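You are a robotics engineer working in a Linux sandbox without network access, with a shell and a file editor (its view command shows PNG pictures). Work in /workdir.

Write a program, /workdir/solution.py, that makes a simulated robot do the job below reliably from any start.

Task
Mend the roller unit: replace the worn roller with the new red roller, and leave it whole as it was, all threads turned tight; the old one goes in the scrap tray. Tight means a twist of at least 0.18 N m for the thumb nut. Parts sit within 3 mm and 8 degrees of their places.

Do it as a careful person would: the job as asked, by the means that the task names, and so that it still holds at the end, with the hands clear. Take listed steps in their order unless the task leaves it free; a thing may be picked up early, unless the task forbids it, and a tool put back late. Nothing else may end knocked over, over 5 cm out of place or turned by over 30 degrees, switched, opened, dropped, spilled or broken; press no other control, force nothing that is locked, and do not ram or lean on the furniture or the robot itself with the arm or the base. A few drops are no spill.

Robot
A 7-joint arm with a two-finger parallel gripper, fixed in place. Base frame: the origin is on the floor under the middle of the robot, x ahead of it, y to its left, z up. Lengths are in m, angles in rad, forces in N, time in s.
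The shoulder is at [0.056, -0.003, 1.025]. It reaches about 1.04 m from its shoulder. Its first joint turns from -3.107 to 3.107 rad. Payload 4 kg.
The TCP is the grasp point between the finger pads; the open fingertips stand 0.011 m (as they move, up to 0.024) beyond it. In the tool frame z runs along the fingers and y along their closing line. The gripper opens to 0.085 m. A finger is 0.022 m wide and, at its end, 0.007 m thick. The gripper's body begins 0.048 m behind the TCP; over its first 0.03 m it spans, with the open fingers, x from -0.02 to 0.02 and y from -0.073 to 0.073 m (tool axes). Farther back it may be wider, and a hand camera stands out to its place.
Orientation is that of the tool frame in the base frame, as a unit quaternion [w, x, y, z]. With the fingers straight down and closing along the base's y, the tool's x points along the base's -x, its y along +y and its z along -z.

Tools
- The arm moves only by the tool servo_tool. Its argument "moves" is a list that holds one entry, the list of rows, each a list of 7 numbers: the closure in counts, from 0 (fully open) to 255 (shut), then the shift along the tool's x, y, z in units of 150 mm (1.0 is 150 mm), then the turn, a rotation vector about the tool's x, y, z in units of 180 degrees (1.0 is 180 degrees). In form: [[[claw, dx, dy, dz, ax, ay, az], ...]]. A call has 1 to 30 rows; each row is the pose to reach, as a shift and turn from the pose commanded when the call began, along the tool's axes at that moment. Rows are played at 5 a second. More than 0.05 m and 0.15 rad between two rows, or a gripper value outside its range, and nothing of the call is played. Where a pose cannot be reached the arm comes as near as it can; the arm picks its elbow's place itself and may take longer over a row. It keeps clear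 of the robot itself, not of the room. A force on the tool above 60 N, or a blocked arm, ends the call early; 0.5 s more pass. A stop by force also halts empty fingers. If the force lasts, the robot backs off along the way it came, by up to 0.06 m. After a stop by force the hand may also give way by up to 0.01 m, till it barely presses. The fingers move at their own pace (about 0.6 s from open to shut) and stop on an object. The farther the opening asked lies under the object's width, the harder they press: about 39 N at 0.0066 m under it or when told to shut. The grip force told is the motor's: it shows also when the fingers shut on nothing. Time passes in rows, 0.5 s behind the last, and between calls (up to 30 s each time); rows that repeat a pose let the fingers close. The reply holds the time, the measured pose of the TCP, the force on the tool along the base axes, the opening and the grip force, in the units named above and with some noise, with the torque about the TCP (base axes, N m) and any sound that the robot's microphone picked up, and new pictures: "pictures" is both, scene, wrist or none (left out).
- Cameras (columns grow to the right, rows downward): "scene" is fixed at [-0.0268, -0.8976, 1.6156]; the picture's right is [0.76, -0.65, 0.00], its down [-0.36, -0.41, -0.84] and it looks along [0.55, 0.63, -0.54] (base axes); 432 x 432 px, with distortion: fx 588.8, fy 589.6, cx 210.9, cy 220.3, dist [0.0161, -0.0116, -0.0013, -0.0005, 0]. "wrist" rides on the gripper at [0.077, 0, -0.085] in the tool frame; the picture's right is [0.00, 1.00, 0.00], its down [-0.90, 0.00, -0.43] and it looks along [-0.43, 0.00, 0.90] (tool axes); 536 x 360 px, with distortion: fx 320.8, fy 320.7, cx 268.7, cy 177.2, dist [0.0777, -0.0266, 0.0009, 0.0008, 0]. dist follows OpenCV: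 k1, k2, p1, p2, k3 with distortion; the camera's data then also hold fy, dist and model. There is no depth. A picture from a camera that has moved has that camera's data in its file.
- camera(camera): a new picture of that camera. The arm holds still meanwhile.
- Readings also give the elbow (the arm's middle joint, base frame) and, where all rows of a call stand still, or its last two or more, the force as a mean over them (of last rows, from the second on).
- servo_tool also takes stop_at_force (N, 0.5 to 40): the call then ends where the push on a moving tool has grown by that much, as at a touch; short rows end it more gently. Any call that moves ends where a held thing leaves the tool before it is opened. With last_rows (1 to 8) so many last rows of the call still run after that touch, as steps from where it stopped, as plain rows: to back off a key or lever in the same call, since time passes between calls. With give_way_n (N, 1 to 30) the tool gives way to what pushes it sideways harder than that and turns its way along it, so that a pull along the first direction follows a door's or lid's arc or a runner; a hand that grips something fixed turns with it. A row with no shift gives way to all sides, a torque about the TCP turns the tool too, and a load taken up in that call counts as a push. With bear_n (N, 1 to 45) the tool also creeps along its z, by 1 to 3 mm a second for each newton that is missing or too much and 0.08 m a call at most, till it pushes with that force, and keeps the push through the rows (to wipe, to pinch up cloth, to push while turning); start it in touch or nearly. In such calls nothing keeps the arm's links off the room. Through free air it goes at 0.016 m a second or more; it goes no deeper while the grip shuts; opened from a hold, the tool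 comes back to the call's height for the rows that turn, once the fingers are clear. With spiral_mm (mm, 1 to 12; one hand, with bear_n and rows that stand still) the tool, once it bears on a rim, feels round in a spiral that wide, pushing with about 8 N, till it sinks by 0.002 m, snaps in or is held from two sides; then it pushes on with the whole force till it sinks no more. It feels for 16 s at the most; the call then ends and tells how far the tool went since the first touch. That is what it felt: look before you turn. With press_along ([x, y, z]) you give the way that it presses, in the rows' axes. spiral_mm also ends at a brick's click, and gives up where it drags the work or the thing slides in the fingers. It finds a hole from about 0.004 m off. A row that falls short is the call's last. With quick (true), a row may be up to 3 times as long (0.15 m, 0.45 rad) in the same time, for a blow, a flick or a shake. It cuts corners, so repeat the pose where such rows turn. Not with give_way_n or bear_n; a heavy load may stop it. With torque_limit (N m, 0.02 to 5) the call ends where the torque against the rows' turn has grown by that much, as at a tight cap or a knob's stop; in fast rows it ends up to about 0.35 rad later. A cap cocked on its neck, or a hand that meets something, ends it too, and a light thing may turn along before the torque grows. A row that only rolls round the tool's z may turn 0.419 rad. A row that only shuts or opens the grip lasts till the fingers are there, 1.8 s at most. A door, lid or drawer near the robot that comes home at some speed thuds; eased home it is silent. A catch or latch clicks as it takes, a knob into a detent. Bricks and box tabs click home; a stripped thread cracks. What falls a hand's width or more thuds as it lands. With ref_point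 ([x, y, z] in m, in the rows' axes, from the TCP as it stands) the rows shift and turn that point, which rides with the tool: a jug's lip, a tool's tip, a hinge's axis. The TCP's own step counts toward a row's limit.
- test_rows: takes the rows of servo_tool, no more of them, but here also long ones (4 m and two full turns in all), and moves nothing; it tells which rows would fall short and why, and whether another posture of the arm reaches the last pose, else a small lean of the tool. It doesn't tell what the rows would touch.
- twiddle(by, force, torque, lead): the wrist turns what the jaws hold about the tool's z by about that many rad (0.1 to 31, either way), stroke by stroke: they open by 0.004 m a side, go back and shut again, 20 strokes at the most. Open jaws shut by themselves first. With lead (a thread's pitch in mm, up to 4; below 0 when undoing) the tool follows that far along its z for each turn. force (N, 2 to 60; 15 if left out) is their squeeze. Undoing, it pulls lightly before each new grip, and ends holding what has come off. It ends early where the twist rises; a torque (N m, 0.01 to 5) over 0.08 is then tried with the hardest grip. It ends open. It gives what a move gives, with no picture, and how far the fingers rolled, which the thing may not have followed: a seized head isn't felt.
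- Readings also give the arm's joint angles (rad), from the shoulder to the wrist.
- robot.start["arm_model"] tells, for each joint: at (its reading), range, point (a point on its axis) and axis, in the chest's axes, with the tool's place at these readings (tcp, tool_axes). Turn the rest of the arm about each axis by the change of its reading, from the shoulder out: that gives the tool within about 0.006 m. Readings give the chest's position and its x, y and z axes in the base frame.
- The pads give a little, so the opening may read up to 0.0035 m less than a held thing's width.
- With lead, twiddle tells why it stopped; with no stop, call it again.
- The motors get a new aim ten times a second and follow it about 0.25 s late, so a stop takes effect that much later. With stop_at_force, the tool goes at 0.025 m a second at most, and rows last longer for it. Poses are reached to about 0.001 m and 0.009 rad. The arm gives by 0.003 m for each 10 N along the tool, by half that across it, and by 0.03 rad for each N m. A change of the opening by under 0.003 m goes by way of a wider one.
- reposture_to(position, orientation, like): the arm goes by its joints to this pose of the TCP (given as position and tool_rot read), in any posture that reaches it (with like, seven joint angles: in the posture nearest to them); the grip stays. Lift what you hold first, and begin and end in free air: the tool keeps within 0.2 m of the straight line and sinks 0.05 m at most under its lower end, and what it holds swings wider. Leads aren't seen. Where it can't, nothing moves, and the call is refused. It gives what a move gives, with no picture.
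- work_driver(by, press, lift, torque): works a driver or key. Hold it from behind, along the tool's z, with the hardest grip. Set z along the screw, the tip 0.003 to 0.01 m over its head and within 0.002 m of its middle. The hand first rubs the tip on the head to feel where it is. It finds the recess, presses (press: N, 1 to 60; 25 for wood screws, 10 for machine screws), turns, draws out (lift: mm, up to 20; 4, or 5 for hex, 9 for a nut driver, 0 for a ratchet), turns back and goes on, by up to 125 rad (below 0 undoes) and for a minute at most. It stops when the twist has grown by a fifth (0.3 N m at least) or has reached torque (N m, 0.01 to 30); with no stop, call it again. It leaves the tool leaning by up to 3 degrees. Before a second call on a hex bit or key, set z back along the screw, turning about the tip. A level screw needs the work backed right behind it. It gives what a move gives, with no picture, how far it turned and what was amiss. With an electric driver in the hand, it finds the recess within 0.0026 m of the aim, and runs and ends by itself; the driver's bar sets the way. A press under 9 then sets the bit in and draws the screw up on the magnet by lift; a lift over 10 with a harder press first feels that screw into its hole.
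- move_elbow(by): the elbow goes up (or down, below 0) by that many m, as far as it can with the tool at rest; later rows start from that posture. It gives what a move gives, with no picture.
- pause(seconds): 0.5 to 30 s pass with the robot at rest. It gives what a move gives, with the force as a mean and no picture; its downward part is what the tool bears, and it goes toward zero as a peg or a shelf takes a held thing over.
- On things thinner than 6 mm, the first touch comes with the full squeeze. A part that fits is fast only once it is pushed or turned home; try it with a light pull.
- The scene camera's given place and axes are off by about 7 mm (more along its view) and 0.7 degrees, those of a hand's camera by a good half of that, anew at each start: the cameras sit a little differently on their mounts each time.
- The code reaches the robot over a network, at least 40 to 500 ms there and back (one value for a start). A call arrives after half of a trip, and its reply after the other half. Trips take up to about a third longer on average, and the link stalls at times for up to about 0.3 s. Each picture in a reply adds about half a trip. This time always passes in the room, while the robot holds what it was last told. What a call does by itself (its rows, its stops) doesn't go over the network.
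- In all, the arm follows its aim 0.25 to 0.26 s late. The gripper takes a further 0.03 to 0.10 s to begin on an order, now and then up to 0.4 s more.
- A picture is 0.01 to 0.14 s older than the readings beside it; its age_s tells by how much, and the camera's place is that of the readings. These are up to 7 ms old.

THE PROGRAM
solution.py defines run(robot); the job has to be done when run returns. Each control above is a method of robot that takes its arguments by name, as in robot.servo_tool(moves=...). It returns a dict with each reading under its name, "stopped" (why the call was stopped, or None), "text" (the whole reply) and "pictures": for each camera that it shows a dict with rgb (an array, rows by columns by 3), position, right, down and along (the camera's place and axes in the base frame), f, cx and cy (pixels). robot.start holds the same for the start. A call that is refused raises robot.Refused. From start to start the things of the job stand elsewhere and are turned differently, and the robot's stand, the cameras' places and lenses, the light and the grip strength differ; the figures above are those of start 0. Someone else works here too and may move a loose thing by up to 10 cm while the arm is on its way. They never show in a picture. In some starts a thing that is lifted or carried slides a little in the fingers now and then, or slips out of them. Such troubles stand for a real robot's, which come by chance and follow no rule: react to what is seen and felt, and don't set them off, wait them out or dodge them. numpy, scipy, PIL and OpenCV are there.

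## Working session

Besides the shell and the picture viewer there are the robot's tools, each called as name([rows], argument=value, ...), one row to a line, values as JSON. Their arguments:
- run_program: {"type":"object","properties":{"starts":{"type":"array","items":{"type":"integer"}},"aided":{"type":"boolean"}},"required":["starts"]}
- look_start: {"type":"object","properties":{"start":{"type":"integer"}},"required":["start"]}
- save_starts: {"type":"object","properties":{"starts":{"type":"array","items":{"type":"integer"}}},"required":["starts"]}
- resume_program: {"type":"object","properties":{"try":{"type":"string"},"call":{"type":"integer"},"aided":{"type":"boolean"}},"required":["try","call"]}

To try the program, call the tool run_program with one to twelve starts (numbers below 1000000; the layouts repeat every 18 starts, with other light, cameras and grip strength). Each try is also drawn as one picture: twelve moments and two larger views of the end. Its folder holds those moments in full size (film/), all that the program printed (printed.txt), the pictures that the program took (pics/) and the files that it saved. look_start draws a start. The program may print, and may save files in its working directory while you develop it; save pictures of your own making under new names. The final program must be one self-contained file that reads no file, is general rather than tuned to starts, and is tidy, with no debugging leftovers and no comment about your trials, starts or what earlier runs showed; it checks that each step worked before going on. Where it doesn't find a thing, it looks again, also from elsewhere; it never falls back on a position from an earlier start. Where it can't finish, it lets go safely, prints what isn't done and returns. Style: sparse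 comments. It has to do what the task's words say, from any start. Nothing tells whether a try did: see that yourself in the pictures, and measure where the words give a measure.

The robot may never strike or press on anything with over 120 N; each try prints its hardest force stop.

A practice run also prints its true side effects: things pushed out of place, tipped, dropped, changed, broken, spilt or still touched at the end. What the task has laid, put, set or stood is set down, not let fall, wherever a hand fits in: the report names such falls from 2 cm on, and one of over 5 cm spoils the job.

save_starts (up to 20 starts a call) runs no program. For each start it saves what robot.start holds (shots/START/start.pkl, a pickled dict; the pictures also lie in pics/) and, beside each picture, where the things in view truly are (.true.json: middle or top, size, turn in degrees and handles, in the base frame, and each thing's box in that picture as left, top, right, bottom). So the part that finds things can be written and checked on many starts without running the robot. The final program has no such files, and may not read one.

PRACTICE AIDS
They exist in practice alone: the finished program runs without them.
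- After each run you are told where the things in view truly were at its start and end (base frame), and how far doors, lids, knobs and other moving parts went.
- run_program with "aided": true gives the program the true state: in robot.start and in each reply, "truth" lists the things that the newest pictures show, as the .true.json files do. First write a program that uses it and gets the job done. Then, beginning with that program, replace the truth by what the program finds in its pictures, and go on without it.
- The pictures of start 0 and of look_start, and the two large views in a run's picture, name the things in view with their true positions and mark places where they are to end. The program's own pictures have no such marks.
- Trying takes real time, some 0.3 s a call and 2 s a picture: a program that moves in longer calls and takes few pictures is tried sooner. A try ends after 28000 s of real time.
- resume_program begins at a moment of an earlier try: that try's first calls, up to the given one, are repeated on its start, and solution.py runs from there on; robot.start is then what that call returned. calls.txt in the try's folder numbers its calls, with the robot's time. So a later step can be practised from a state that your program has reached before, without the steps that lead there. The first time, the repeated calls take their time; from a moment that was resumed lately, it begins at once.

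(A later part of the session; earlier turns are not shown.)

View /tmp/b.png

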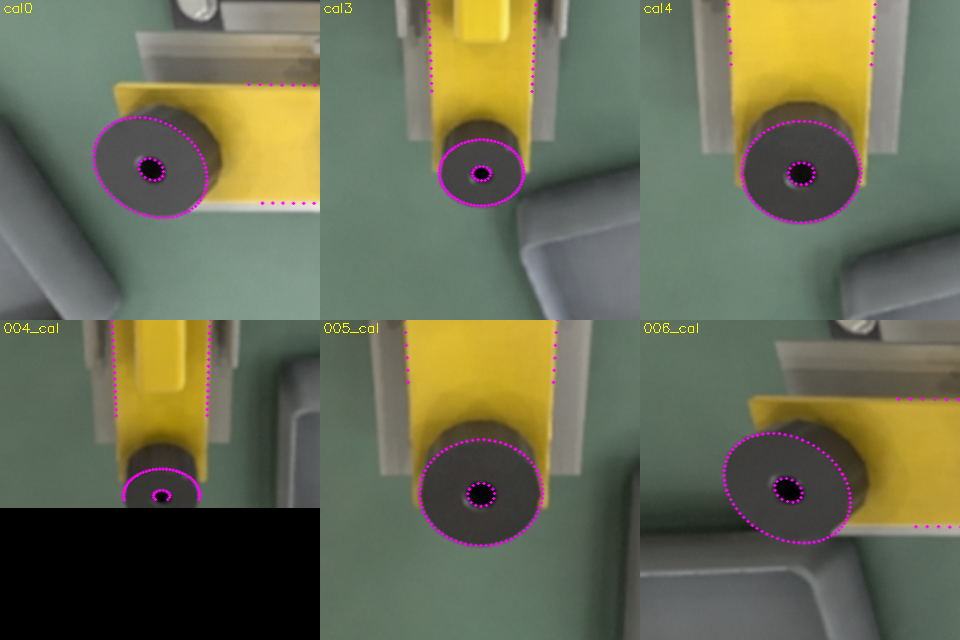

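```bash
cd /workdir; ls; ls dev runs; cat dev/p0_head.py; cat dev/p1_view.py
```

```text
dev
pics
runs
shots
solution.py
start0
dev:
base.py
e1.py
e2.py
e3.py
e4.py
e5.py
mont.py
mounts.pkl
p0_head.py
p1_view.py
t1.py
tools.py

runs:
002_start8
003_start8
004_start8
005_start0
005_start1
005_start10
005_start11
005_start14
005_start2
005_start3
005_start5
006_start17
006_start3
006_start5
006_start7
"""Replace the worn roller of the roller unit.

The unit is stripped onto the bench and built up again in the leaflet's order.
Parts are found by fitting their outlines to pictures of the hand camera, whose
mounting error is measured on the unit itself.
"""
from dataclasses import dataclass

import cv2
import numpy as np
from scipy.optimize import least_squares
from scipy.spatial.transform import Rotation

PI = np.pi
UP = np.array([0.0, 0.0, 1.0])


def vec(*values):
    return np.array(values, float)


def norm(v):
    return np.linalg.norm(v, axis=-1)


def turn(rotvec):
    return cv2.Rodrigues(np.asarray(rotvec, float))[0]


def spin(angle):
    return turn(UP * angle)


def rotvec_of(matrix):
    return Rotation.from_matrix(matrix).as_rotvec()


def wrap(angle, period=2 * PI):
    return (angle + period / 2) % period - period / 2


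def tool_axes(yaw, pitch=0.0):
    """Fingers down. At yaw 0 they close along y; pitch lifts the camera's side."""
    return spin(yaw) @ turn([0, pitch, 0]) @ np.diag([-1.0, 1.0, -1.0])


def fingertip(gap):
    """How far the fingertips stand beyond the TCP."""
    return float(np.interp(gap, [0, 0.016, 0.032, 0.045, 0.057, 0.07, 0.085],
                           [0.024, 0.0242, 0.0233, 0.0218, 0.0198, 0.0165, 0.011]))


@dataclass
class Pose:
    p: np.ndarray
    R: np.ndarray

    def out(self, local):
        return np.asarray(local) @ self.R.T + self.p

    def into(self, world):
        return (np.asarray(world) - self.p) @ self.R

    def __mul__(self, other):
        return Pose(self.out(other.p), self.R @ other.R)

    def inverse(self):
        return Pose(-self.p @ self.R, self.R.T)

    @property
    def heading(self):
        return float(np.arctan2(self.R[1, 0], self.R[0, 0]))


@dataclass
class Box:
    pose: Pose
    half: np.ndarray

    def distance(self, points):
        d = np.abs(self.pose.into(points)) - self.half
        return norm(np.maximum(d, 0)) + np.minimum(d.max(-1), 0)

    def blocks(self, eye, points):
        a = self.pose.into(eye)
        d = self.pose.into(points) - a + 1e-12
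        t0, t1 = (-self.half - a) / d, (self.half - a) / d
        enter, leave = np.minimum(t0, t1).max(-1), np.maximum(t0, t1).min(-1)
        return (enter < leave) & (enter < 1) & (leave > 0)


def box(frame, low, high):
    low, high = np.array(low, float), np.array(high, float)
    return Box(Pose(frame.out((low + high) / 2), frame.R), np.abs(high - low) / 2)


# ---------------------------------------------------------------- pictures

class View:
    """A picture of the hand camera, with the hand's state when it was taken."""

    def __init__(self, picture, tool, gap, mount):
        self.rgb = picture["rgb"].astype(np.float32)
        self.tool, self.gap = tool, gap
        self.focal = vec(picture["f"], picture.get("fy", picture["f"]))
        self.centre = vec(picture["cx"], picture["cy"])
        self.dist = np.array(picture.get("dist", np.zeros(5)), float)
        u, _, vt = np.linalg.svd(np.array([picture[k] for k in ("right", "down", "along")], float).T)
        self.given = Pose(np.array(picture["position"], float), u @ vt)
        self.correct(mount)
        tone = cv2.GaussianBlur(np.sqrt(self.rgb + 4) * 16, (0, 0), 0.7)
        self.gx = cv2.Scharr(tone, cv2.CV_32F, 1, 0) / 32
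        self.gy = cv2.Scharr(tone, cv2.CV_32F, 0, 1) / 32
        xx, yy, xy = (self.gx ** 2).mean(2), (self.gy ** 2).mean(2), (self.gx * self.gy).mean(2)
        self.grain = max(0.8, 3 * float(np.sqrt(np.percentile(xx + yy, 35))))
        self.slant = np.dstack([xx - yy, 2 * xy]) / (xx + yy + self.grain ** 2)[..., None]
        self.colour = self.classify()

    def classify(self):
        r, g, b = np.log(cv2.GaussianBlur(self.rgb, (0, 0), 1.0) + 6).transpose(2, 0, 1)
        green = (g - r > 0.06) & (g - (r + b) / 2 > 0.075) & (b - g < 0.15)
        level = np.median(g[green]) if green.any() else np.median(g)
        masks = {"bench": green,
                 "yellow": (r - b > 0.8) & (g - b > 0.6) & (r - g > -0.08) & (r - g < 0.5) & (r > level - 0.35),
                 "red": (r - g > 0.6) & (r - b > 0.6) & (g - b < 0.35),
                 "blue": (b - r > 0.5) & (b - g > 0.15),
                 "brown": (r - g > 0.15) & (r - g < 0.6) & (r - b > 0.3) & (g - b < 0.5)}
        plain = ~(green | masks["yellow"] | masks["red"] | masks["blue"])
        masks["grey"] = plain
        masks["black"] = plain & (g < level - 0.1)
        masks["white"] = plain & (g > level + 0.25)
        return {name: mask.astype(np.float32) for name, mask in masks.items()}

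    def correct(self, mount):
        self.cam = self.given * Pose(mount[:3], turn(mount[3:]))

    def project(self, points):
        c = self.cam.into(points)
        depth = np.maximum(c[..., 2], 1e-3)
        x, y = np.clip(c[..., 0] / depth, -1.5, 1.5), np.clip(c[..., 1] / depth, -1.5, 1.5)
        k1, k2, p1, p2, k3 = self.dist
        r2 = x * x + y * y
        k = 1 + r2 * (k1 + r2 * (k2 + r2 * k3))
        return np.stack([x * k + 2 * p1 * x * y + p2 * (r2 + 2 * x * x),
                         y * k + p1 * (r2 + 2 * y * y) + 2 * p2 * x * y], -1) * self.focal + self.centre

    def onto(self, pixels, z):
        """Where the rays through these pixels meet the level z."""
        ideal = (np.asarray(pixels, float).reshape(-1, 1, 2) - self.centre) / self.focal
        xy = cv2.undistortPoints(ideal, np.eye(3), self.dist).reshape(-1, 2)
        rays = np.c_[xy, np.ones(len(xy))] @ self.cam.R.T
        return self.cam.p + rays * ((z - self.cam.p[2]) / np.minimum(rays[:, 2], -0.02))[:, None]

    def sees(self, points, blockers=()):
        uv = self.project(points)
        rows, cols = self.rgb.shape[:2]
        seen = (uv > 3).all(-1) & (uv[..., 0] < cols - 4) & (uv[..., 1] < rows - 4)
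        half, tip = self.gap / 2, fingertip(self.gap)
        fingers = [box(self.tool, [-w, side * (half + inner), -0.07], [w, side * (half + outer), tip - back])
                   for side in (-1, 1)
                   for w, inner, outer, back in ((0.0115, -0.0003, 0.008, -0.0005), (0.009, 0, 0.016, 0.006),
                                                 (0.016, 0, 0.024, 0.04), (0.02, 0, 0.05, 0.05))]
        for blocker in [*fingers, *blockers]:
            seen &= ~blocker.blocks(self.cam.p, points)
        return seen

    def normals(self, points, tangents):
        uv = self.project(points)
        t = self.project(points + tangents * 1e-4) - uv
        t /= norm(t)[..., None] + 1e-12
        return uv, np.stack([-t[..., 1], t[..., 0]], -1)

    def agreement(self, points, tangents):
        """Per point, near 1 where the picture has an edge that runs the same way."""
        uv, n = self.normals(points, tangents)
        s = sample(self.slant, uv)
        return s[..., 0] * (n[..., 0] ** 2 - n[..., 1] ** 2) + s[..., 1] * 2 * n[..., 0] * n[..., 1]

    def share(self, colour, points, blockers=()):
        seen = self.sees(points, blockers)
        return float(sample(self.colour[colour], self.project(points))[seen].mean()) if seen.any() else 0.0

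    def find_edges(self, points, tangents, reach):
        """The nearest clear edge across each outline point: pixel, normal, weight."""
        uv, n = self.normals(points, tangents)
        steps = np.arange(-reach - 0.5, reach + 0.6, 0.25)
        grid = uv[:, None] + steps[None, :, None] * n[:, None]
        gx, gy, nx, ny = sample(self.gx, grid), sample(self.gy, grid), n[:, None, 0:1], n[:, None, 1:2]
        across = ((gx * nx + gy * ny) ** 2).mean(-1)
        along = ((gy * nx - gx * ny) ** 2).mean(-1)
        strength = np.sqrt(across)
        inner = strength[:, 1:-1]
        peak = (inner >= strength[:, :-2]) & (inner > strength[:, 2:]) & (across > 3 * along)[:, 1:-1]
        clear = inner / (inner + 2 * self.grain)
        merit = peak * (inner > 0.7 * self.grain) * clear * np.exp(-0.5 * (steps[1:-1] / reach) ** 2)
        row, best = np.arange(len(uv)), merit.argmax(1) + 1
        a, b, c = (strength[row, best + k] for k in (-1, 0, 1))
        shift = steps[best] + 0.25 * np.clip((a - c) / (2 * (a - 2 * b + c) - 1e-9), -0.5, 0.5)
        return uv + shift[:, None] * n, n, (merit.max(1) > 0) * clear[row, best - 1]


def sample(image, uv):
    flat = np.ascontiguousarray(uv, np.float32).reshape(-1, 2)
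    padded = np.zeros((-(-max(len(flat), 1) // 512) * 512, 2), np.float32)
    padded[:len(flat)] = flat
    values = cv2.remap(image, padded.reshape(-1, 512, 2), None, cv2.INTER_LINEAR)
    return values.reshape(len(padded), -1)[:len(flat)].reshape(uv.shape[:-1] + image.shape[2:])


def circle(radius, z, x=0.0, y=0.0, step=0.0012):
    a = np.linspace(0, 2 * PI, max(12, int(2 * PI * radius / step)), endpoint=False)
    c, s = np.cos(a), np.sin(a)
    return np.c_[x + radius * c, y + radius * s, z + 0 * a, -s, c, 0 * a]


def line(a, b, step=0.003):
    a, b = np.array(a, float), np.array(b, float)
    n = max(2, int(norm(b - a) / step))
    return np.c_[a + np.outer((np.arange(n) + 0.5) / n, b - a), np.tile((b - a) / norm(b - a), (n, 1))]


def slab(half_x, half_y, low, high, eye, step=0.003):
    """Outline of a flat block: the lower edge of a side that faces the eye, else the upper."""
    edges = []
    for sign in (-1, 1):
        z = low if sign * eye[1] > half_y else high
        edges.append(line([-half_x, sign * half_y, z], [half_x, sign * half_y, z], step))
        z = low if sign * eye[0] > half_x else high
        edges.append(line([sign * half_x, -half_y, z], [sign * half_x, half_y, z], step / 2))
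    return np.vstack(edges)


def tube(radius, bore, low, high, eye):
    """Visible edges of a tube that stands on the local z axis."""
    edges = []
    for z, facing in ((high, eye[2] > high), (low, eye[2] < low)):
        rim = circle(radius, z)
        edges += [rim, circle(bore, z)] if facing else [rim[rim[:, :2] @ eye[:2] > radius ** 2]]
    distance = norm(eye[:2])
    if distance > 1.5 * radius:
        for side in (-1, 1):
            a = np.arctan2(eye[1], eye[0]) + side * np.arccos(radius / distance)
            x, y = radius * np.cos(a), radius * np.sin(a)
            edges.append(line([x, y, low], [x, y, high], 0.0018))
    return np.vstack(edges)


def outline_in(view, outline, pose, blockers=()):
    """The outline's points and tangents that the view shows, in the part's frame."""
    edges = outline(pose.into(view.cam.p))
    return edges[view.sees(pose.out(edges[:, :3]), blockers)]


def support(view, outline, pose, blockers=()):
    edges = outline_in(view, outline, pose, blockers)
    if len(edges) < 20:
        return 0.0
    return float(view.agreement(pose.out(edges[:, :3]), edges[:, 3:] @ pose.R.T).mean())


def fit(views, outline, pose, freedom, axes=np.eye(3), blockers=(), reaches=(4, 2.5, 1.5), mount=None):
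    """Move a pose, about as far as freedom allows along and about the axes, onto the pictures' edges.

    A mount correction, if given, is refined in place together with it."""
    spread = np.r_[freedom, [0.004] * 3 + [0.01] * 3 if mount is not None else []]

    def moved(x):
        d = x * spread
        if mount is not None:
            for view in views:
                view.correct(d[6:])
        return Pose(pose.p + axes @ d[:3], turn(axes @ d[3:6]) @ pose.R)

    x = np.r_[np.zeros(6), mount / spread[6:] if mount is not None else []]
    for reach in reaches:
        now, found = moved(x), []
        for view in views:
            edges = outline_in(view, outline, now, blockers)
            if len(edges):
                found.append((view, edges[:, :3],
                              *view.find_edges(now.out(edges[:, :3]), edges[:, 3:] @ now.R.T, reach)))

        def misfit(x):
            now, scale = moved(x), reach / 4
            parts = [x]
            for view, points, pixels, normals, weight in found:
                off = ((view.project(now.out(points)) - pixels) * normals).sum(1) / scale
                parts.append(weight * np.sign(off) * np.sqrt(np.log1p(off ** 2)))
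            return np.concatenate(parts)

        x = least_squares(misfit, x, max_nfev=20).x
    if mount is not None:
        mount[:] = (x * spread)[6:]
    return moved(x)
```

```bash
cd /workdir; cat dev/base.py; cat dev/tools.py; cat dev/t1.py; cat dev/mont.py
```

```text
import numpy as np, cv2, pickle
from scipy.spatial.transform import Rotation as Rot
PI = np.pi

def quat_R(q):
    return Rot.from_quat([q[1], q[2], q[3], q[0]]).as_matrix()

def down(yaw=0.0, pitch=0.0):
    return Rot.from_euler('z', yaw).as_matrix() @ Rot.from_euler('y', -pitch).as_matrix() @ np.diag([-1., 1., -1.])

def tip(gap):
    return float(np.interp(gap, [0, .016, .032, .0566, .085], [.0239, .0242, .0233, .0198, .011]))

def counts(gap):
    return float(np.clip(255 * (1 - gap / 0.0855), 0, 255))

class Arm:
    def __init__(s, robot):
        s.r = robot; s.take(robot.start); s.n = 0
        s.claw = 255 if robot.start['grasp_force'] > 5 else counts(s.gap)
    def take(s, rep):
        s.rep = rep; s.p = np.array(rep['position'], float); s.R = quat_R(rep['tool_rot'])
        s.F = np.array(rep['contact_force']); s.gap = rep['finger_gap']
        y = np.arctan2(-s.R[0, 1], s.R[1, 1]); ref = rep['joint angles'][6] + PI
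        s.yaw = ref + (y - ref + PI) % (2 * PI) - PI
        return rep
    def log(s, tag=''):
        r = s.rep
        e = Rot.from_matrix(s.R @ down(s.yaw).T).as_rotvec()
        print(tag, 't', r['clock'], 'p', r['position'], 'yaw %.4f tilt %.4f %.4f' % (s.yaw, e[0], e[1]), 'F', r.get('mean force', r['contact_force']), 'M', r['moment'], 'gap', r['finger_gap'], r['grasp_force'], 'stop', r['stopped'])
    def play(s, rows, **kw):
        return s.take(s.r.servo_tool(moves=[[[float(x) for x in r] for r in rows]], **kw))
    def go(s, p, yaw=None, step=0.04, hold=0, pitch=0.0, **kw):
        yaw = s.yaw if yaw is None else yaw
        p = np.array(p, float)
        while True:
            tilt0 = Rot.from_matrix(down(s.yaw).T @ s.R).as_rotvec(); tilt1 = Rot.from_matrix(down(yaw).T @ down(yaw, pitch)).as_rotvec()
            n = int(max(1, np.ceil(np.linalg.norm(p - s.p) / step), np.ceil(np.hypot(yaw - s.yaw, np.linalg.norm(tilt1 - tilt0)) / 0.135)))
            rows = []
            for k in range(1, n + 1):
                f = k / n
                Rk = down(s.yaw + f * (yaw - s.yaw)) @ Rot.from_rotvec(tilt0 + f * (tilt1 - tilt0)).as_matrix()
                rows.append([s.claw, *(s.R.T @ (p - s.p) * f / 0.15), *(Rot.from_matrix(s.R.T @ Rk).as_rotvec() / PI)])
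            last = n + hold <= 30 and abs(yaw - s.yaw) < 3.0
            s.play(rows + [rows[-1]] * hold if last else rows[:min(21, n - 1)], **kw)
            if last or s.rep['stopped']: return s.rep
    def fine(s, p, yaw, tol=0.0003, atol=0.004, n=5):
        for k in range(n):
            s.go(p, yaw)
            if np.linalg.norm((s.p - p)[:2]) < tol and abs(s.yaw - yaw) < atol: break
    def grip(s, claw, **kw):
        s.claw = claw
        return s.play([[claw, 0, 0, 0, 0, 0, 0]] * 2, **kw)
    def pic(s, name=None, cam='wrist'):
        rep = s.r.camera(camera=cam)
        P = rep['pictures'][cam]
        if name:
            pickle.dump(dict(P=P, p=s.p, R=s.R, gap=s.gap, truth=rep.get('truth'), rep={k: v for k, v in rep.items() if k not in ('pictures', 'truth')}), open(name + '.pkl', 'wb'))
        return P
import pickle, glob, os
def load(f, mount=None):
    d = pickle.load(open(f, 'rb'))
    v = View(d['P'], Pose(d['p'], d['R']), d.get('gap', 0.085), np.zeros(6) if mount is None else mount)
    v.truth = d.get('truth'); v.name = os.path.basename(f)[:-4]; v.extra = d
    return v
def overlay(v, items, sc=3, crop=None, blockers=()):
    im = cv2.resize(np.clip((v.rgb / 255) ** 0.8 * 255, 0, 255).astype(np.uint8)[:, :, ::-1], None, fx=sc, fy=sc, interpolation=cv2.INTER_CUBIC)
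    for outline, pose in items:
        e = outline_in(v, outline, pose, blockers)
        for u in v.project(pose.out(e[:, :3])):
            cv2.circle(im, tuple(int(round(t * 4)) for t in (u + 0.5) * sc - 0.5), 4, (255, 0, 255), -1, cv2.LINE_AA, 2)
    if crop is not None:
        u = (v.project(crop[0]) * sc).astype(int); h = crop[1] * sc
        im = cv2.copyMakeBorder(im, 2000, 2000, 2000, 2000, 0)[u[1] + 2000 - h:u[1] + 2000 + h, u[0] + 2000 - h:u[0] + 2000 + h].copy()
    cv2.putText(im, v.name, (3, 12), 0, 0.45, (0, 255, 255), 1)
    return im
def sheet(ims, cols, out='/tmp/b.png'):
    h = max(i.shape[0] for i in ims); w = max(i.shape[1] for i in ims); rows = -(-len(ims) // cols)
    M = np.zeros((rows * h, cols * w, 3), np.uint8)
    for k, i in enumerate(ims): M[(k // cols) * h:(k // cols) * h + i.shape[0], (k % cols) * w:(k % cols) * w + i.shape[1]] = i
    cv2.imwrite(out, M)
def ortho(v, frame, z, xr, yr, res=0.0002):
    xs = np.arange(*xr, res); ys = np.arange(*yr, res)
    G = np.stack([*np.meshgrid(xs, ys), np.full((len(ys), len(xs)), z)], -1)
    im = np.clip((np.maximum(sample(v.rgb, v.project(frame.out(G))), 0) / 255) ** 0.7 * 255, 0, 255).astype(np.uint8)[:, :, ::-1].copy()
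    for x in np.arange(np.ceil(xr[0] * 100), xr[1] * 100):
        i = int((x / 100 - xr[0]) / res); cv2.line(im, (i, 0), (i, 12), (255, 0, 255)); cv2.putText(im, '%d' % (x * 10), (i - 10, 24), 0, 0.35, (255, 0, 255))
    for y in np.arange(np.ceil(yr[0] * 100), yr[1] * 100):
        i = int((y / 100 - yr[0]) / res); cv2.line(im, (0, i), (12, i), (255, 0, 255)); cv2.putText(im, '%d' % (y * 10), (14, i + 4), 0, 0.35, (255, 0, 255))
    return im
for f in ('p0_head.py', 'p1_view.py', 'tools.py'): exec(open(f).read())
def unit_outline(eye):
    e = [slab(0.102, 0.017, 0.105, 0.109, eye)]
    e[0] = e[0][np.abs(e[0][:, 0]) < 0.068]
    for x in (-0.088, 0.088):
        e += [circle(0.01375, 0.1258, x), circle(0.003, 0.1258, x)]
    return np.vstack(e)
def slide(v, outline, pose, r=0.008):
    g = np.arange(-r, r, 0.0005); D = np.stack([*np.meshgrid(g, g), np.zeros((len(g), len(g)))], -1).reshape(-1, 3)
    e = outline_in(v, outline, pose)
    s = v.agreement(pose.out(e[:, :3])[None] + D[:, None], (e[:, 3:] @ pose.R.T)[None]).mean(1)
    return D[s.argmax()], s.max()
sets = {s: sorted(glob.glob(f'../runs/005_start{s}/cal?.pkl')) for s in (0, 1, 2, 3, 5, 10, 11, 14)}
sets.update({100 + s: sorted(glob.glob(f'../runs/006_start{s}/00?_cal.pkl')) for s in (3, 5, 7, 17)})
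sets[8] = [f'../runs/002_start8/{n}.pkl' for n in ('top0', 'top1', 'top2', 'side1')] + ['../runs/003_start8/over.pkl', '../runs/003_start8/at.pkl']
res = {}; ims = []
for s, fs in sets.items():
    V = [load(f) for f in fs]
    c = np.array([t for t in V[0].truth if t['name'] == 'finger guard'][0]['centre']); c[2] = 0.74
    pose = Pose(c, spin(PI / 2))
    D = np.array([slide(v, unit_outline, pose)[0] for v in V])
    A = np.vstack([-v.given.R[:2] for v in V]); m = np.linalg.lstsq(np.vstack([A, np.eye(3) * 0.1]), np.r_[D[:, :2].ravel(), 0, 0, 0], rcond=None)[0]
    mount = np.r_[m, 0, 0, 0]
    p = fit(V, unit_outline, pose, [0.01, 0.01, 1e-4, 1e-6, 1e-6, 0.03], mount=mount, reaches=(6, 4, 2.5, 1.5, 1.5))
    print(s, 'err mm', ((p.p - c) * 1000).round(2), 'yaw %.4f' % (p.heading - PI / 2), 'mount', (mount * 1000).round(1), [round(support(v, unit_outline, p), 2) for v in V], round(V[0].grain, 1))
    res[s] = mount.copy()
    if s in (0, 105): ims += [overlay(V[k], [(unit_outline, p)], 2, (p.out([0.088, 0, 0.12]), 80)) for k in (0, 3 if s == 0 else 1, 4 if s == 0 else 2)]
pickle.dump(res, open('mounts.pkl', 'wb')); sheet(ims, 3)
import sys, pickle, cv2, numpy as np
def load(f):
    if f.endswith('.pkl'):
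        return pickle.load(open(f,'rb'))['P']['rgb'][:,:,::-1]
    return cv2.imread(f)
out, cols, sc = sys.argv[1], int(sys.argv[2]), float(sys.argv[3])
ims=[cv2.resize(load(f),None,fx=sc,fy=sc,interpolation=cv2.INTER_CUBIC) for f in sys.argv[4:]]
h=max(i.shape[0] for i in ims); w=max(i.shape[1] for i in ims)
rows=-(-len(ims)//cols)
M=np.zeros((rows*h,cols*w,3),np.uint8)
for k,i in enumerate(ims):
    i=i.copy(); cv2.putText(i,sys.argv[4+k].split('/')[-1][:-4],(4,14),0,0.5,(255,0,255),1)
    M[(k//cols)*h:(k//cols)*h+i.shape[0],(k%cols)*w:(k%cols)*w+i.shape[1]]=i
cv2.imwrite(out,M)
```

```bash
cd /workdir; cat dev/e4.py; echo ------; cat dev/e5.py; ls runs/004_start8 runs/006_start3 runs/005_start0; cat shots/0/pics/*wrist*.true.json | head -150
```

```text
import time
def run(robot):
    t0 = time.time(); print('wall', t0)
    a = Arm(robot)
    T = {t['name']: t for t in robot.start['truth']}
    c = np.array(T['top plate']['centre']); c[2] = 0.74
    R = down(np.pi)
    q = Rot.from_matrix(R).as_quat(); q = [q[3], q[0], q[1], q[2]]
    a.take(robot.reposture_to(position=[0.55, -0.05, 1.1], orientation=[float(x) for x in q], like=[0, 0.3, 0, 1.4, 0, 1.4, 0])); a.log('rep'); print(a.rep['joint angles'])
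    a.pic('over0'); a.pic('scene0', 'scene')
    a.go(c + [-0.02, 0, 0.19], PI, hold=1); a.pic('cal0'); print(a.rep['joint angles'])
    a.go(c + [0, -0.02, 0.2], 1.5 * PI, hold=1); a.pic('cal1'); print(a.rep['joint angles'])
    a.go(c + [0, -0.088, 0.165], 1.5 * PI, hold=1); a.pic('cal2')
    a.go(c + [0, 0.02, 0.2], 0.5 * PI, hold=1); a.pic('cal3'); print(a.rep['joint angles'])
    a.go(c + [0, 0.088, 0.165], 0.5 * PI, hold=1); a.pic('cal4')
    a.log('cal'); print('wall', time.time() - t0)
    if abs(c[0] - 0.71) > 0.01 or abs(c[1] + 0.15) > 0.01: return
    n = c + [0, 0.088, 0.137]
    a.grip(counts(0.04))
    y0 = a.yaw - 2.5 - a.rep['joint angles'][6]
    a.go(n + [0, 0, 0.02], y0); a.fine(n, y0); print(a.rep['joint angles'])
    def roll(by, claw, step=0.41, pre=0, **kw):
        k = int(np.ceil(abs(by) / step))
        a.claw = claw
        a.play([[claw, 0, 0, 0, 0, 0, 0]] * pre + [[claw, 0, 0, 0, 0, 0, -by * (i + 1) / k / PI] for i in range(k)], **kw)
    for s in range(10):
        if s == 0:
            a.grip(255); a.log('grip')
            for i in range(6):
                roll(0.03, 255); a.log('  break')
        roll(4.9, 255, pre=1); a.log('undo'); print(a.rep['joint angles'])
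        a.go(a.p + [0, 0, 0.003]); a.take(robot.pause(seconds=0.5)); a.log('pull')
        if a.rep['mean force'][2] > -2: break
        a.go(a.p - [0, 0, 0.0012])
        roll(y0 - a.yaw, counts(0.038), pre=1); a.log('back'); print(a.rep['joint angles'])
        n[2] += 0.001
        a.go(n, y0)
        P = robot.camera(camera='wrist'); print([(t['centre'], t['yaw']) for t in P['truth'] if t['name'] == 'thumb nut'])
    a.pic('off')
    print('wall', time.time() - t0)
------
import time
def run(robot):
    t0 = time.time()
    a = Arm(robot); Y = PI / 2
    T = {t['name']: t for t in robot.start['truth']}
    c = np.array(T['top plate']['centre']); c[2] = 0.74
    red = np.array(T['red roller']['centre'])
    key = (round(c[0], 2), round(c[1], 2))
    OFF = {(0.66, -0.05): 0.0, (0.56, -0.2): 0.0006, (0.71, 0.0): 0.0012, (0.66, -0.1): 0.0018}[key]
    out = open('log.txt', 'w'); import sys; real = sys.stdout; sys.stdout = out
    cnt = [0]
    def pic(name):
        cnt[0] += 1; a.pic('%03d_%s' % (cnt[0], name)); out.flush()
        return pickle.load(open('%03d_%s.pkl' % (cnt[0], name), 'rb'))['truth']
    R = down(Y); q = Rot.from_matrix(R).as_quat()
    a.take(robot.reposture_to(position=[0.6, 0.05, 1.12], orientation=[float(x) for x in (q[3], q[0], q[1], q[2])], like=[0, 0.4, 0, 1.2, 0, 1.5, -1.57])); a.log('rep')
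    pic('overA'); a.go([c[0] - 0.05, c[1] - 0.2, 1.1], Y, hold=1); pic('overB'); a.go([c[0] - 0.05, c[1] + 0.35, 1.1], Y, hold=1); tr = pic('overC')
    tray = [t for t in tr if t['name'] == 'unit scrap'][0]['top']
    a.go(c + [0, -0.05, 0.2], Y, hold=1); pic('cal'); a.go(c + [0, 0.088, 0.165], Y, hold=1); pic('cal')
    a.go(c + [-0.02, 0, 0.19], PI, hold=1); pic('cal'); a.go(c + [0, -0.088, 0.165], 1.5 * PI, hold=1); pic('cal')
    def up(z=0.91):
        if a.p[2] < z - 0.003: a.go([a.p[0], a.p[1], z])
    def roll(by, claw, step=0.41, pre=0, dz=0, **kw):
        k = int(np.ceil(abs(by) / step)); a.claw = claw
        a.play([[claw, 0, 0, 0, 0, 0, 0]] * pre + [[claw, 0, 0, dz * (i + 1) / k / 0.15, 0, 0, -by * (i + 1) / k / PI] for i in range(k)], **kw)
    where = {}
    NAME = dict(nut='thumb nut', sle='spacer sleeve', gua='finger guard', pla='top plate', col='thrust collar', wor='worn roller', red='red roller')
    H = dict(nut=0.028, sle=0.027, gua=0.031, pla=0.022, col=0.026, wor=0.052, red=0.052)
    OPEN = dict(nut=0.04, sle=0.03, gua=0.034, pla=0.07, col=0.03, wor=0.046, red=0.046)
    def put(name, xy, z0=0.74):
        zt = z0 + H[name[:3]]
        a.go([xy[0], xy[1], a.p[2]], Y); a.go([xy[0], xy[1], zt + 0.006], Y)
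        where[name] = np.array([a.p[0], a.p[1]])
        if a.gap < 0.005: a.log('LOST ' + name); a.grip(counts(0.085)); up(0.95); pic('lost_' + name); a.pic('lostscene_%d' % cnt[0], 'scene'); return
        a.go([xy[0], xy[1], zt - 0.006], Y, step=0.0015, stop_at_force=3); a.log('put ' + name)
        a.grip(counts(OPEN[name[:3]])); up()
    def get(name, xy, z0, look=False):
        k = name[:3]; z = z0 + H[k]; xy = np.array(xy[:2]); yaw = Y
        a.claw = counts(OPEN[k])
        if look:
            for it in range(3):
                a.go([xy[0], xy[1], 0.93], Y, hold=1); tr = [t for t in pic('far_' + name) if t['name'] == NAME[k] and t['foot_top_z'][0] < 0.75]
                if not tr: xy = xy + [0.03, 0.03]; continue
                t = min(tr, key=lambda t: np.linalg.norm(t['centre'][:2] - xy)); print('truth', t)
                if np.linalg.norm(t['centre'][:2] - xy) > 0.0012:
                    print('MOVED', name, xy); xy = np.array(t['centre'][:2])
                    if k in ('gua', 'pla'): yaw = np.radians(t['yaw'] % 180)
                else: break
            if k in ('nut', 'red') and abs(xy[0] - c[0]) < 0.075: yaw = PI if xy[0] > c[0] else 2 * PI - 0.1
        a.go([xy[0], xy[1], a.p[2]], yaw); a.go([xy[0], xy[1], z + 0.03], yaw, hold=1); tr = pic('above_' + name)
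        if look:
            t = min([t for t in tr if t['name'] == NAME[k]] or [dict(centre=[*xy, 0])], key=lambda t: np.linalg.norm(t['centre'][:2] - xy))
            if np.linalg.norm(t['centre'][:2] - xy) > 0.003:
                print('MOVED LATE', name, t); up(); return get(name, t['centre'], z0, True)
        a.fine([xy[0], xy[1], z], yaw, tol=0.0005, n=3); a.log('at ' + name)
        a.grip(255); a.log('gripped')
        top = 0.865 + H[k] if not look else z + 0.03
        a.go([xy[0], xy[1], top], yaw, step=0.008, hold=1); a.log('lifted'); pic('held_' + name)
    def fit(name, dy, z0, ztop):
        k = name[:3]; h = H[k]
        for attempt in range(3):
            up(0.867 + h); xy = c[:2] + [0, dy + OFF]
            a.go([*xy, a.p[2]], Y); a.fine([*xy, ztop + 0.005 + h], Y, tol=0.0004, n=4); a.log('over ' + name); pic('over_' + name)
            if a.gap > 0.005: break
            print('LOST', name); a.grip(0); up(0.96); tr = pic('lost_' + name); a.pic('lostscene_%d' % cnt[0], 'scene')
            print([t for t in tr if t['name'] == NAME[k]])
            get(name, (where[name] + xy) / 2, 0.74, True)
        a.go([*xy, z0 + h - 0.004], Y, step=0.002, stop_at_force=6); a.log('down ' + name + ' short %.4f' % (a.p[2] - z0 - h))
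        if a.p[2] - z0 - h > 0.0025 and k != 'nut':
            pic('stuck_' + name)
            a.play([[255, 0, 0, 0, 0, 0, 0]] * 2, bear_n=8, spiral_mm=3); a.log('spiral short %.4f' % (a.p[2] - z0 - h)); print(a.rep['text'][-300:])
            if a.p[2] - z0 - h > 0.0025:
                a.go([a.p[0], a.p[1], z0 + h - 0.004], Y, step=0.002, stop_at_force=8); a.log('down2 short %.4f' % (a.p[2] - z0 - h))
        if k == 'nut': return
        a.grip(counts(OPEN[k])); a.go(a.p + [0, 0, 0.03], hold=1); print([t for t in pic('seated_' + name) if t['name'] == NAME[k]]); up()
    def undo(dy):
        n = c + [0, dy, 0.137]; y0 = 0.4
        a.claw = counts(0.04); a.go(n + [0, 0, 0.025], y0); a.fine(n, y0, tol=0.0005, n=3)
        for s in range(12):
            roll(5.2, 255, pre=1); a.log('undo')
            if s >= 6:
                a.go(a.p + [0, 0, 0.003], hold=2); a.log('pull')
                if a.rep['mean force'][2] > -1.5: break
            roll(y0 - a.yaw, counts(0.038), pre=1); n[2] += 0.00083; a.go(n, y0)
        a.go(a.p + [0, 0, 0.012], hold=1); pic('held_nut')
    def doup(dy, own):
        n = c + [0, dy, 0.137]; y0 = 5.6
        a.go(a.p - [0, 0, 0.0015]); a.log('press')
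        roll(0.4 - a.yaw, 255, torque_limit=0.15); a.log('first')
        up_z = a.p[2]
        for s in range(12):
            z = a.p[2]
            if s < 2:
                a.go(a.p + [0, 0, 0.0025], hold=2); a.log('pull')
                if a.rep['mean force'][2] > -1.5:
                    roll(y0 - a.yaw, 255); a.go([n[0], n[1], a.p[2]], y0); a.go(a.p - [0, 0, 0.008], step=0.001, stop_at_force=3); a.log('touch again'); a.go(a.p - [0, 0, 0.0015]); a.log('press')
                    roll(-5.2, 255, torque_limit=0.15); a.log('again'); continue
            if not own and s == 6:
                a.take(robot.twiddle(by=20, force=12, torque=0.3, lead=1.0)); print(a.rep['text']); a.claw = counts(0.04); break
            roll(y0 - a.yaw, counts(0.038), pre=1); a.go([n[0], n[1], max(n[2], z - 0.0008)], y0)
            roll(-5.2, counts(0.0252), pre=1, torque_limit=0.12); a.log('doup')
            if a.rep['stopped']: break
        print([t for t in pic('run_down') if t['name'] == 'thumb nut'])
        roll(3.5 - a.yaw, counts(0.038), pre=1); a.go(n, 3.5); a.grip(255); a.log('regrip')
        for i in range(25):
            roll(-0.02, 255); a.log('  inc')
            if abs(a.rep['moment'][2]) > 0.4: break
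        a.grip(counts(0.04)); up(); print([t for t in pic('tight') if t['name'] == 'thumb nut'])
    try:
        spot = dict(nutA=(-0.09, 0.10), nutB=(-0.09, -0.10), sleeveA=(-0.09, 0.05), sleeveB=(-0.09, -0.05), collar=(-0.09, 0), guard=(-0.15, -0.02), plate=(-0.225, -0.02))
        spot = {k: c[:2] + v for k, v in spot.items()}
        undo(0.088); up(); put('nutA', spot['nutA'])
        undo(-0.088); up(); put('nutB', spot['nutB'])
        for name, dy, z0 in (('guard', 0, 0.845), ('sleeveA', 0.088, 0.831), ('sleeveB', -0.088, 0.831), ('plate', 0, 0.826), ('collar', 0.044, 0.816)):
            get(name, c[:2] + [0, dy], z0); put(name, spot[name])
        get('worn', c[:2] + [0, 0.044], 0.766); put('worn', tray[:2], 0.744); up(0.95); pic('tray')
        where['red'] = red[:2]
        for name, dy, z0, zt in (('red', 0.044, 0.766, 0.836), ('collar', 0.044, 0.816, 0.836), ('plate', 0, 0.826, 0.859), ('sleeveA', 0.088, 0.831, 0.859), ('sleeveB', -0.088, 0.831, 0.859), ('guard', 0, 0.845, 0.859)):
            get(name, where[name], 0.74, True); fit(name, dy, z0, zt)
        for name, dy in (('nutA', 0.088), ('nutB', -0.088)):
            get(name, where[name], 0.74, True); Y = 5.6; fit(name, dy, 0.849, 0.859); Y = PI / 2; doup(dy, name == 'nutA')
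    finally:
        sys.stdout = real; out.close(); print('wall', time.time() - t0)
runs/004_start8:
above_guard.pkl
above_plate.pkl
above_ring.pkl
above_sleeveA.pkl
above_sleeveB.pkl
at_guard.pkl
at_plate.pkl
at_sleeveA.pkl
at_sleeveB.pkl
calls.txt
film
film.png
held0_guard.pkl
held0_plate.pkl
held0_sleeveA.pkl
held0_sleeveB.pkl
held1_guard.pkl
held1_nutA.pkl
held1_plate.pkl
held1_sleeveA.pkl
held1_sleeveB.pkl
parked_guard.pkl
parked_nutA.pkl
parked_nutB.pkl
parked_plate.pkl
parked_sleeveA.pkl
parked_sleeveB.pkl
pics
printed.txt
put_guard.pkl
put_nutA.pkl
put_nutB.pkl
put_plate.pkl
put_sleeveA.pkl
put_sleeveB.pkl
sideview.pkl
solution.py
topview.pkl

runs/005_start0:
cal0.pkl
cal1.pkl
cal2.pkl
cal3.pkl
cal4.pkl
calls.txt
film
film.png
off.pkl
over0.pkl
pics
printed.txt
scene0.pkl
solution.py

runs/006_start3:
001_overA.pkl
002_overB.pkl
003_overC.pkl
004_cal.pkl
005_cal.pkl
006_cal.pkl
007_cal.pkl
008_held_nut.pkl
009_held_nut.pkl
010_above_guard.pkl
011_held_guard.pkl
012_above_sleeveA.pkl
013_held_sleeveA.pkl
014_above_sleeveB.pkl
015_held_sleeveB.pkl
016_above_plate.pkl
017_held_plate.pkl
018_above_collar.pkl
019_held_collar.pkl
020_above_worn.pkl
021_held_worn.pkl
022_tray.pkl
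023_far_red.pkl
024_above_red.pkl
025_held_red.pkl
026_over_red.pkl
027_seated_red.pkl
028_far_collar.pkl
029_far_collar.pkl
030_above_collar.pkl
031_held_collar.pkl
032_over_collar.pkl
033_seated_collar.pkl
034_far_plate.pkl
035_far_plate.pkl
036_above_plate.pkl
037_held_plate.pkl
038_over_plate.pkl
039_seated_plate.pkl
040_far_sleeveA.pkl
041_far_sleeveA.pkl
042_above_sleeveA.pkl
043_held_sleeveA.pkl
044_over_sleeveA.pkl
045_stuck_sleeveA.pkl
046_seated_sleeveA.pkl
047_far_sleeveB.pkl
048_far_sleeveB.pkl
049_above_sleeveB.pkl
050_held_sleeveB.pkl
051_over_sleeveB.pkl
052_lost_sleeveB.pkl
053_far_sleeveB.pkl
054_far_sleeveB.pkl
055_far_sleeveB.pkl
056_above_sleeveB.pkl
057_far_sleeveB.pkl
058_far_sleeveB.pkl
059_far_sleeveB.pkl
060_above_sleeveB.pkl
061_far_sleeveB.pkl
062_far_sleeveB.pkl
063_far_sleeveB.pkl
064_above_sleeveB.pkl
065_far_sleeveB.pkl
066_far_sleeveB.pkl
067_far_sleeveB.pkl
068_above_sleeveB.pkl
069_far_sleeveB.pkl
070_far_sleeveB.pkl
calls.txt
film
film.png
log.txt
lostscene_52.pkl
pics
printed.txt
solution.py
{"time_s": 0.0, "things": [{"name": "red roller", "centre": [0.772, -0.369, 0.765], "size": [0.032, 0.031, 0.05], "yaw": 7.0, "tilt": 0, "foot_top_z": [0.74, 0.79], "box": [218, 340, 236, 362]}, {"name": "knurled roller", "centre": [0.71, -0.15, 0.791], "size": [0.024, 0.023, 0.05], "yaw": -90.0, "tilt": 0, "foot_top_z": [0.766, 0.816], "box": [333, 331, 351, 355]}, {"name": "guide roller", "centre": [0.71, -0.194, 0.791], "size": [0.022, 0.021, 0.05], "yaw": -90.0, "tilt": 0, "foot_top_z": [0.766, 0.816], "box": [311, 331, 326, 355]}, {"name": "top plate", "centre": [0.71, -0.15, 0.834], "size": [0.204, 0.056, 0.017], "yaw": -90.0, "tilt": 0, "foot_top_z": [0.826, 0.843], "box": [288, 354, 411, 364]}, {"name": "finger guard", "centre": [0.71, -0.15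, 0.855], "size": [0.204, 0.034, 0.02], "yaw": -90.0, "tilt": 0, "foot_top_z": [0.845, 0.865]}, {"name": "thumb nut", "centre": [0.71, -0.062, 0.857], "size": [0.028, 0.027, 0.017], "yaw": -90.0, "tilt": 0, "foot_top_z": [0.849, 0.866]}, {"name": "thumb nut", "centre": [0.71, -0.238, 0.857], "size": [0.028, 0.027, 0.017], "yaw": -90.0, "tilt": 0, "foot_top_z": [0.849, 0.866]}, {"name": "worn roller", "centre": [0.71, -0.106, 0.791], "size": [0.032, 0.031, 0.05], "yaw": -90.0, "tilt": 0, "foot_top_z": [0.766, 0.816], "box": [354, 331, 378, 356]}, {"name": "unit scrap", "top": [0.617, 0.114, 0.744], "size": [0.134, 0.104], "yaw": -71.0}]}
```

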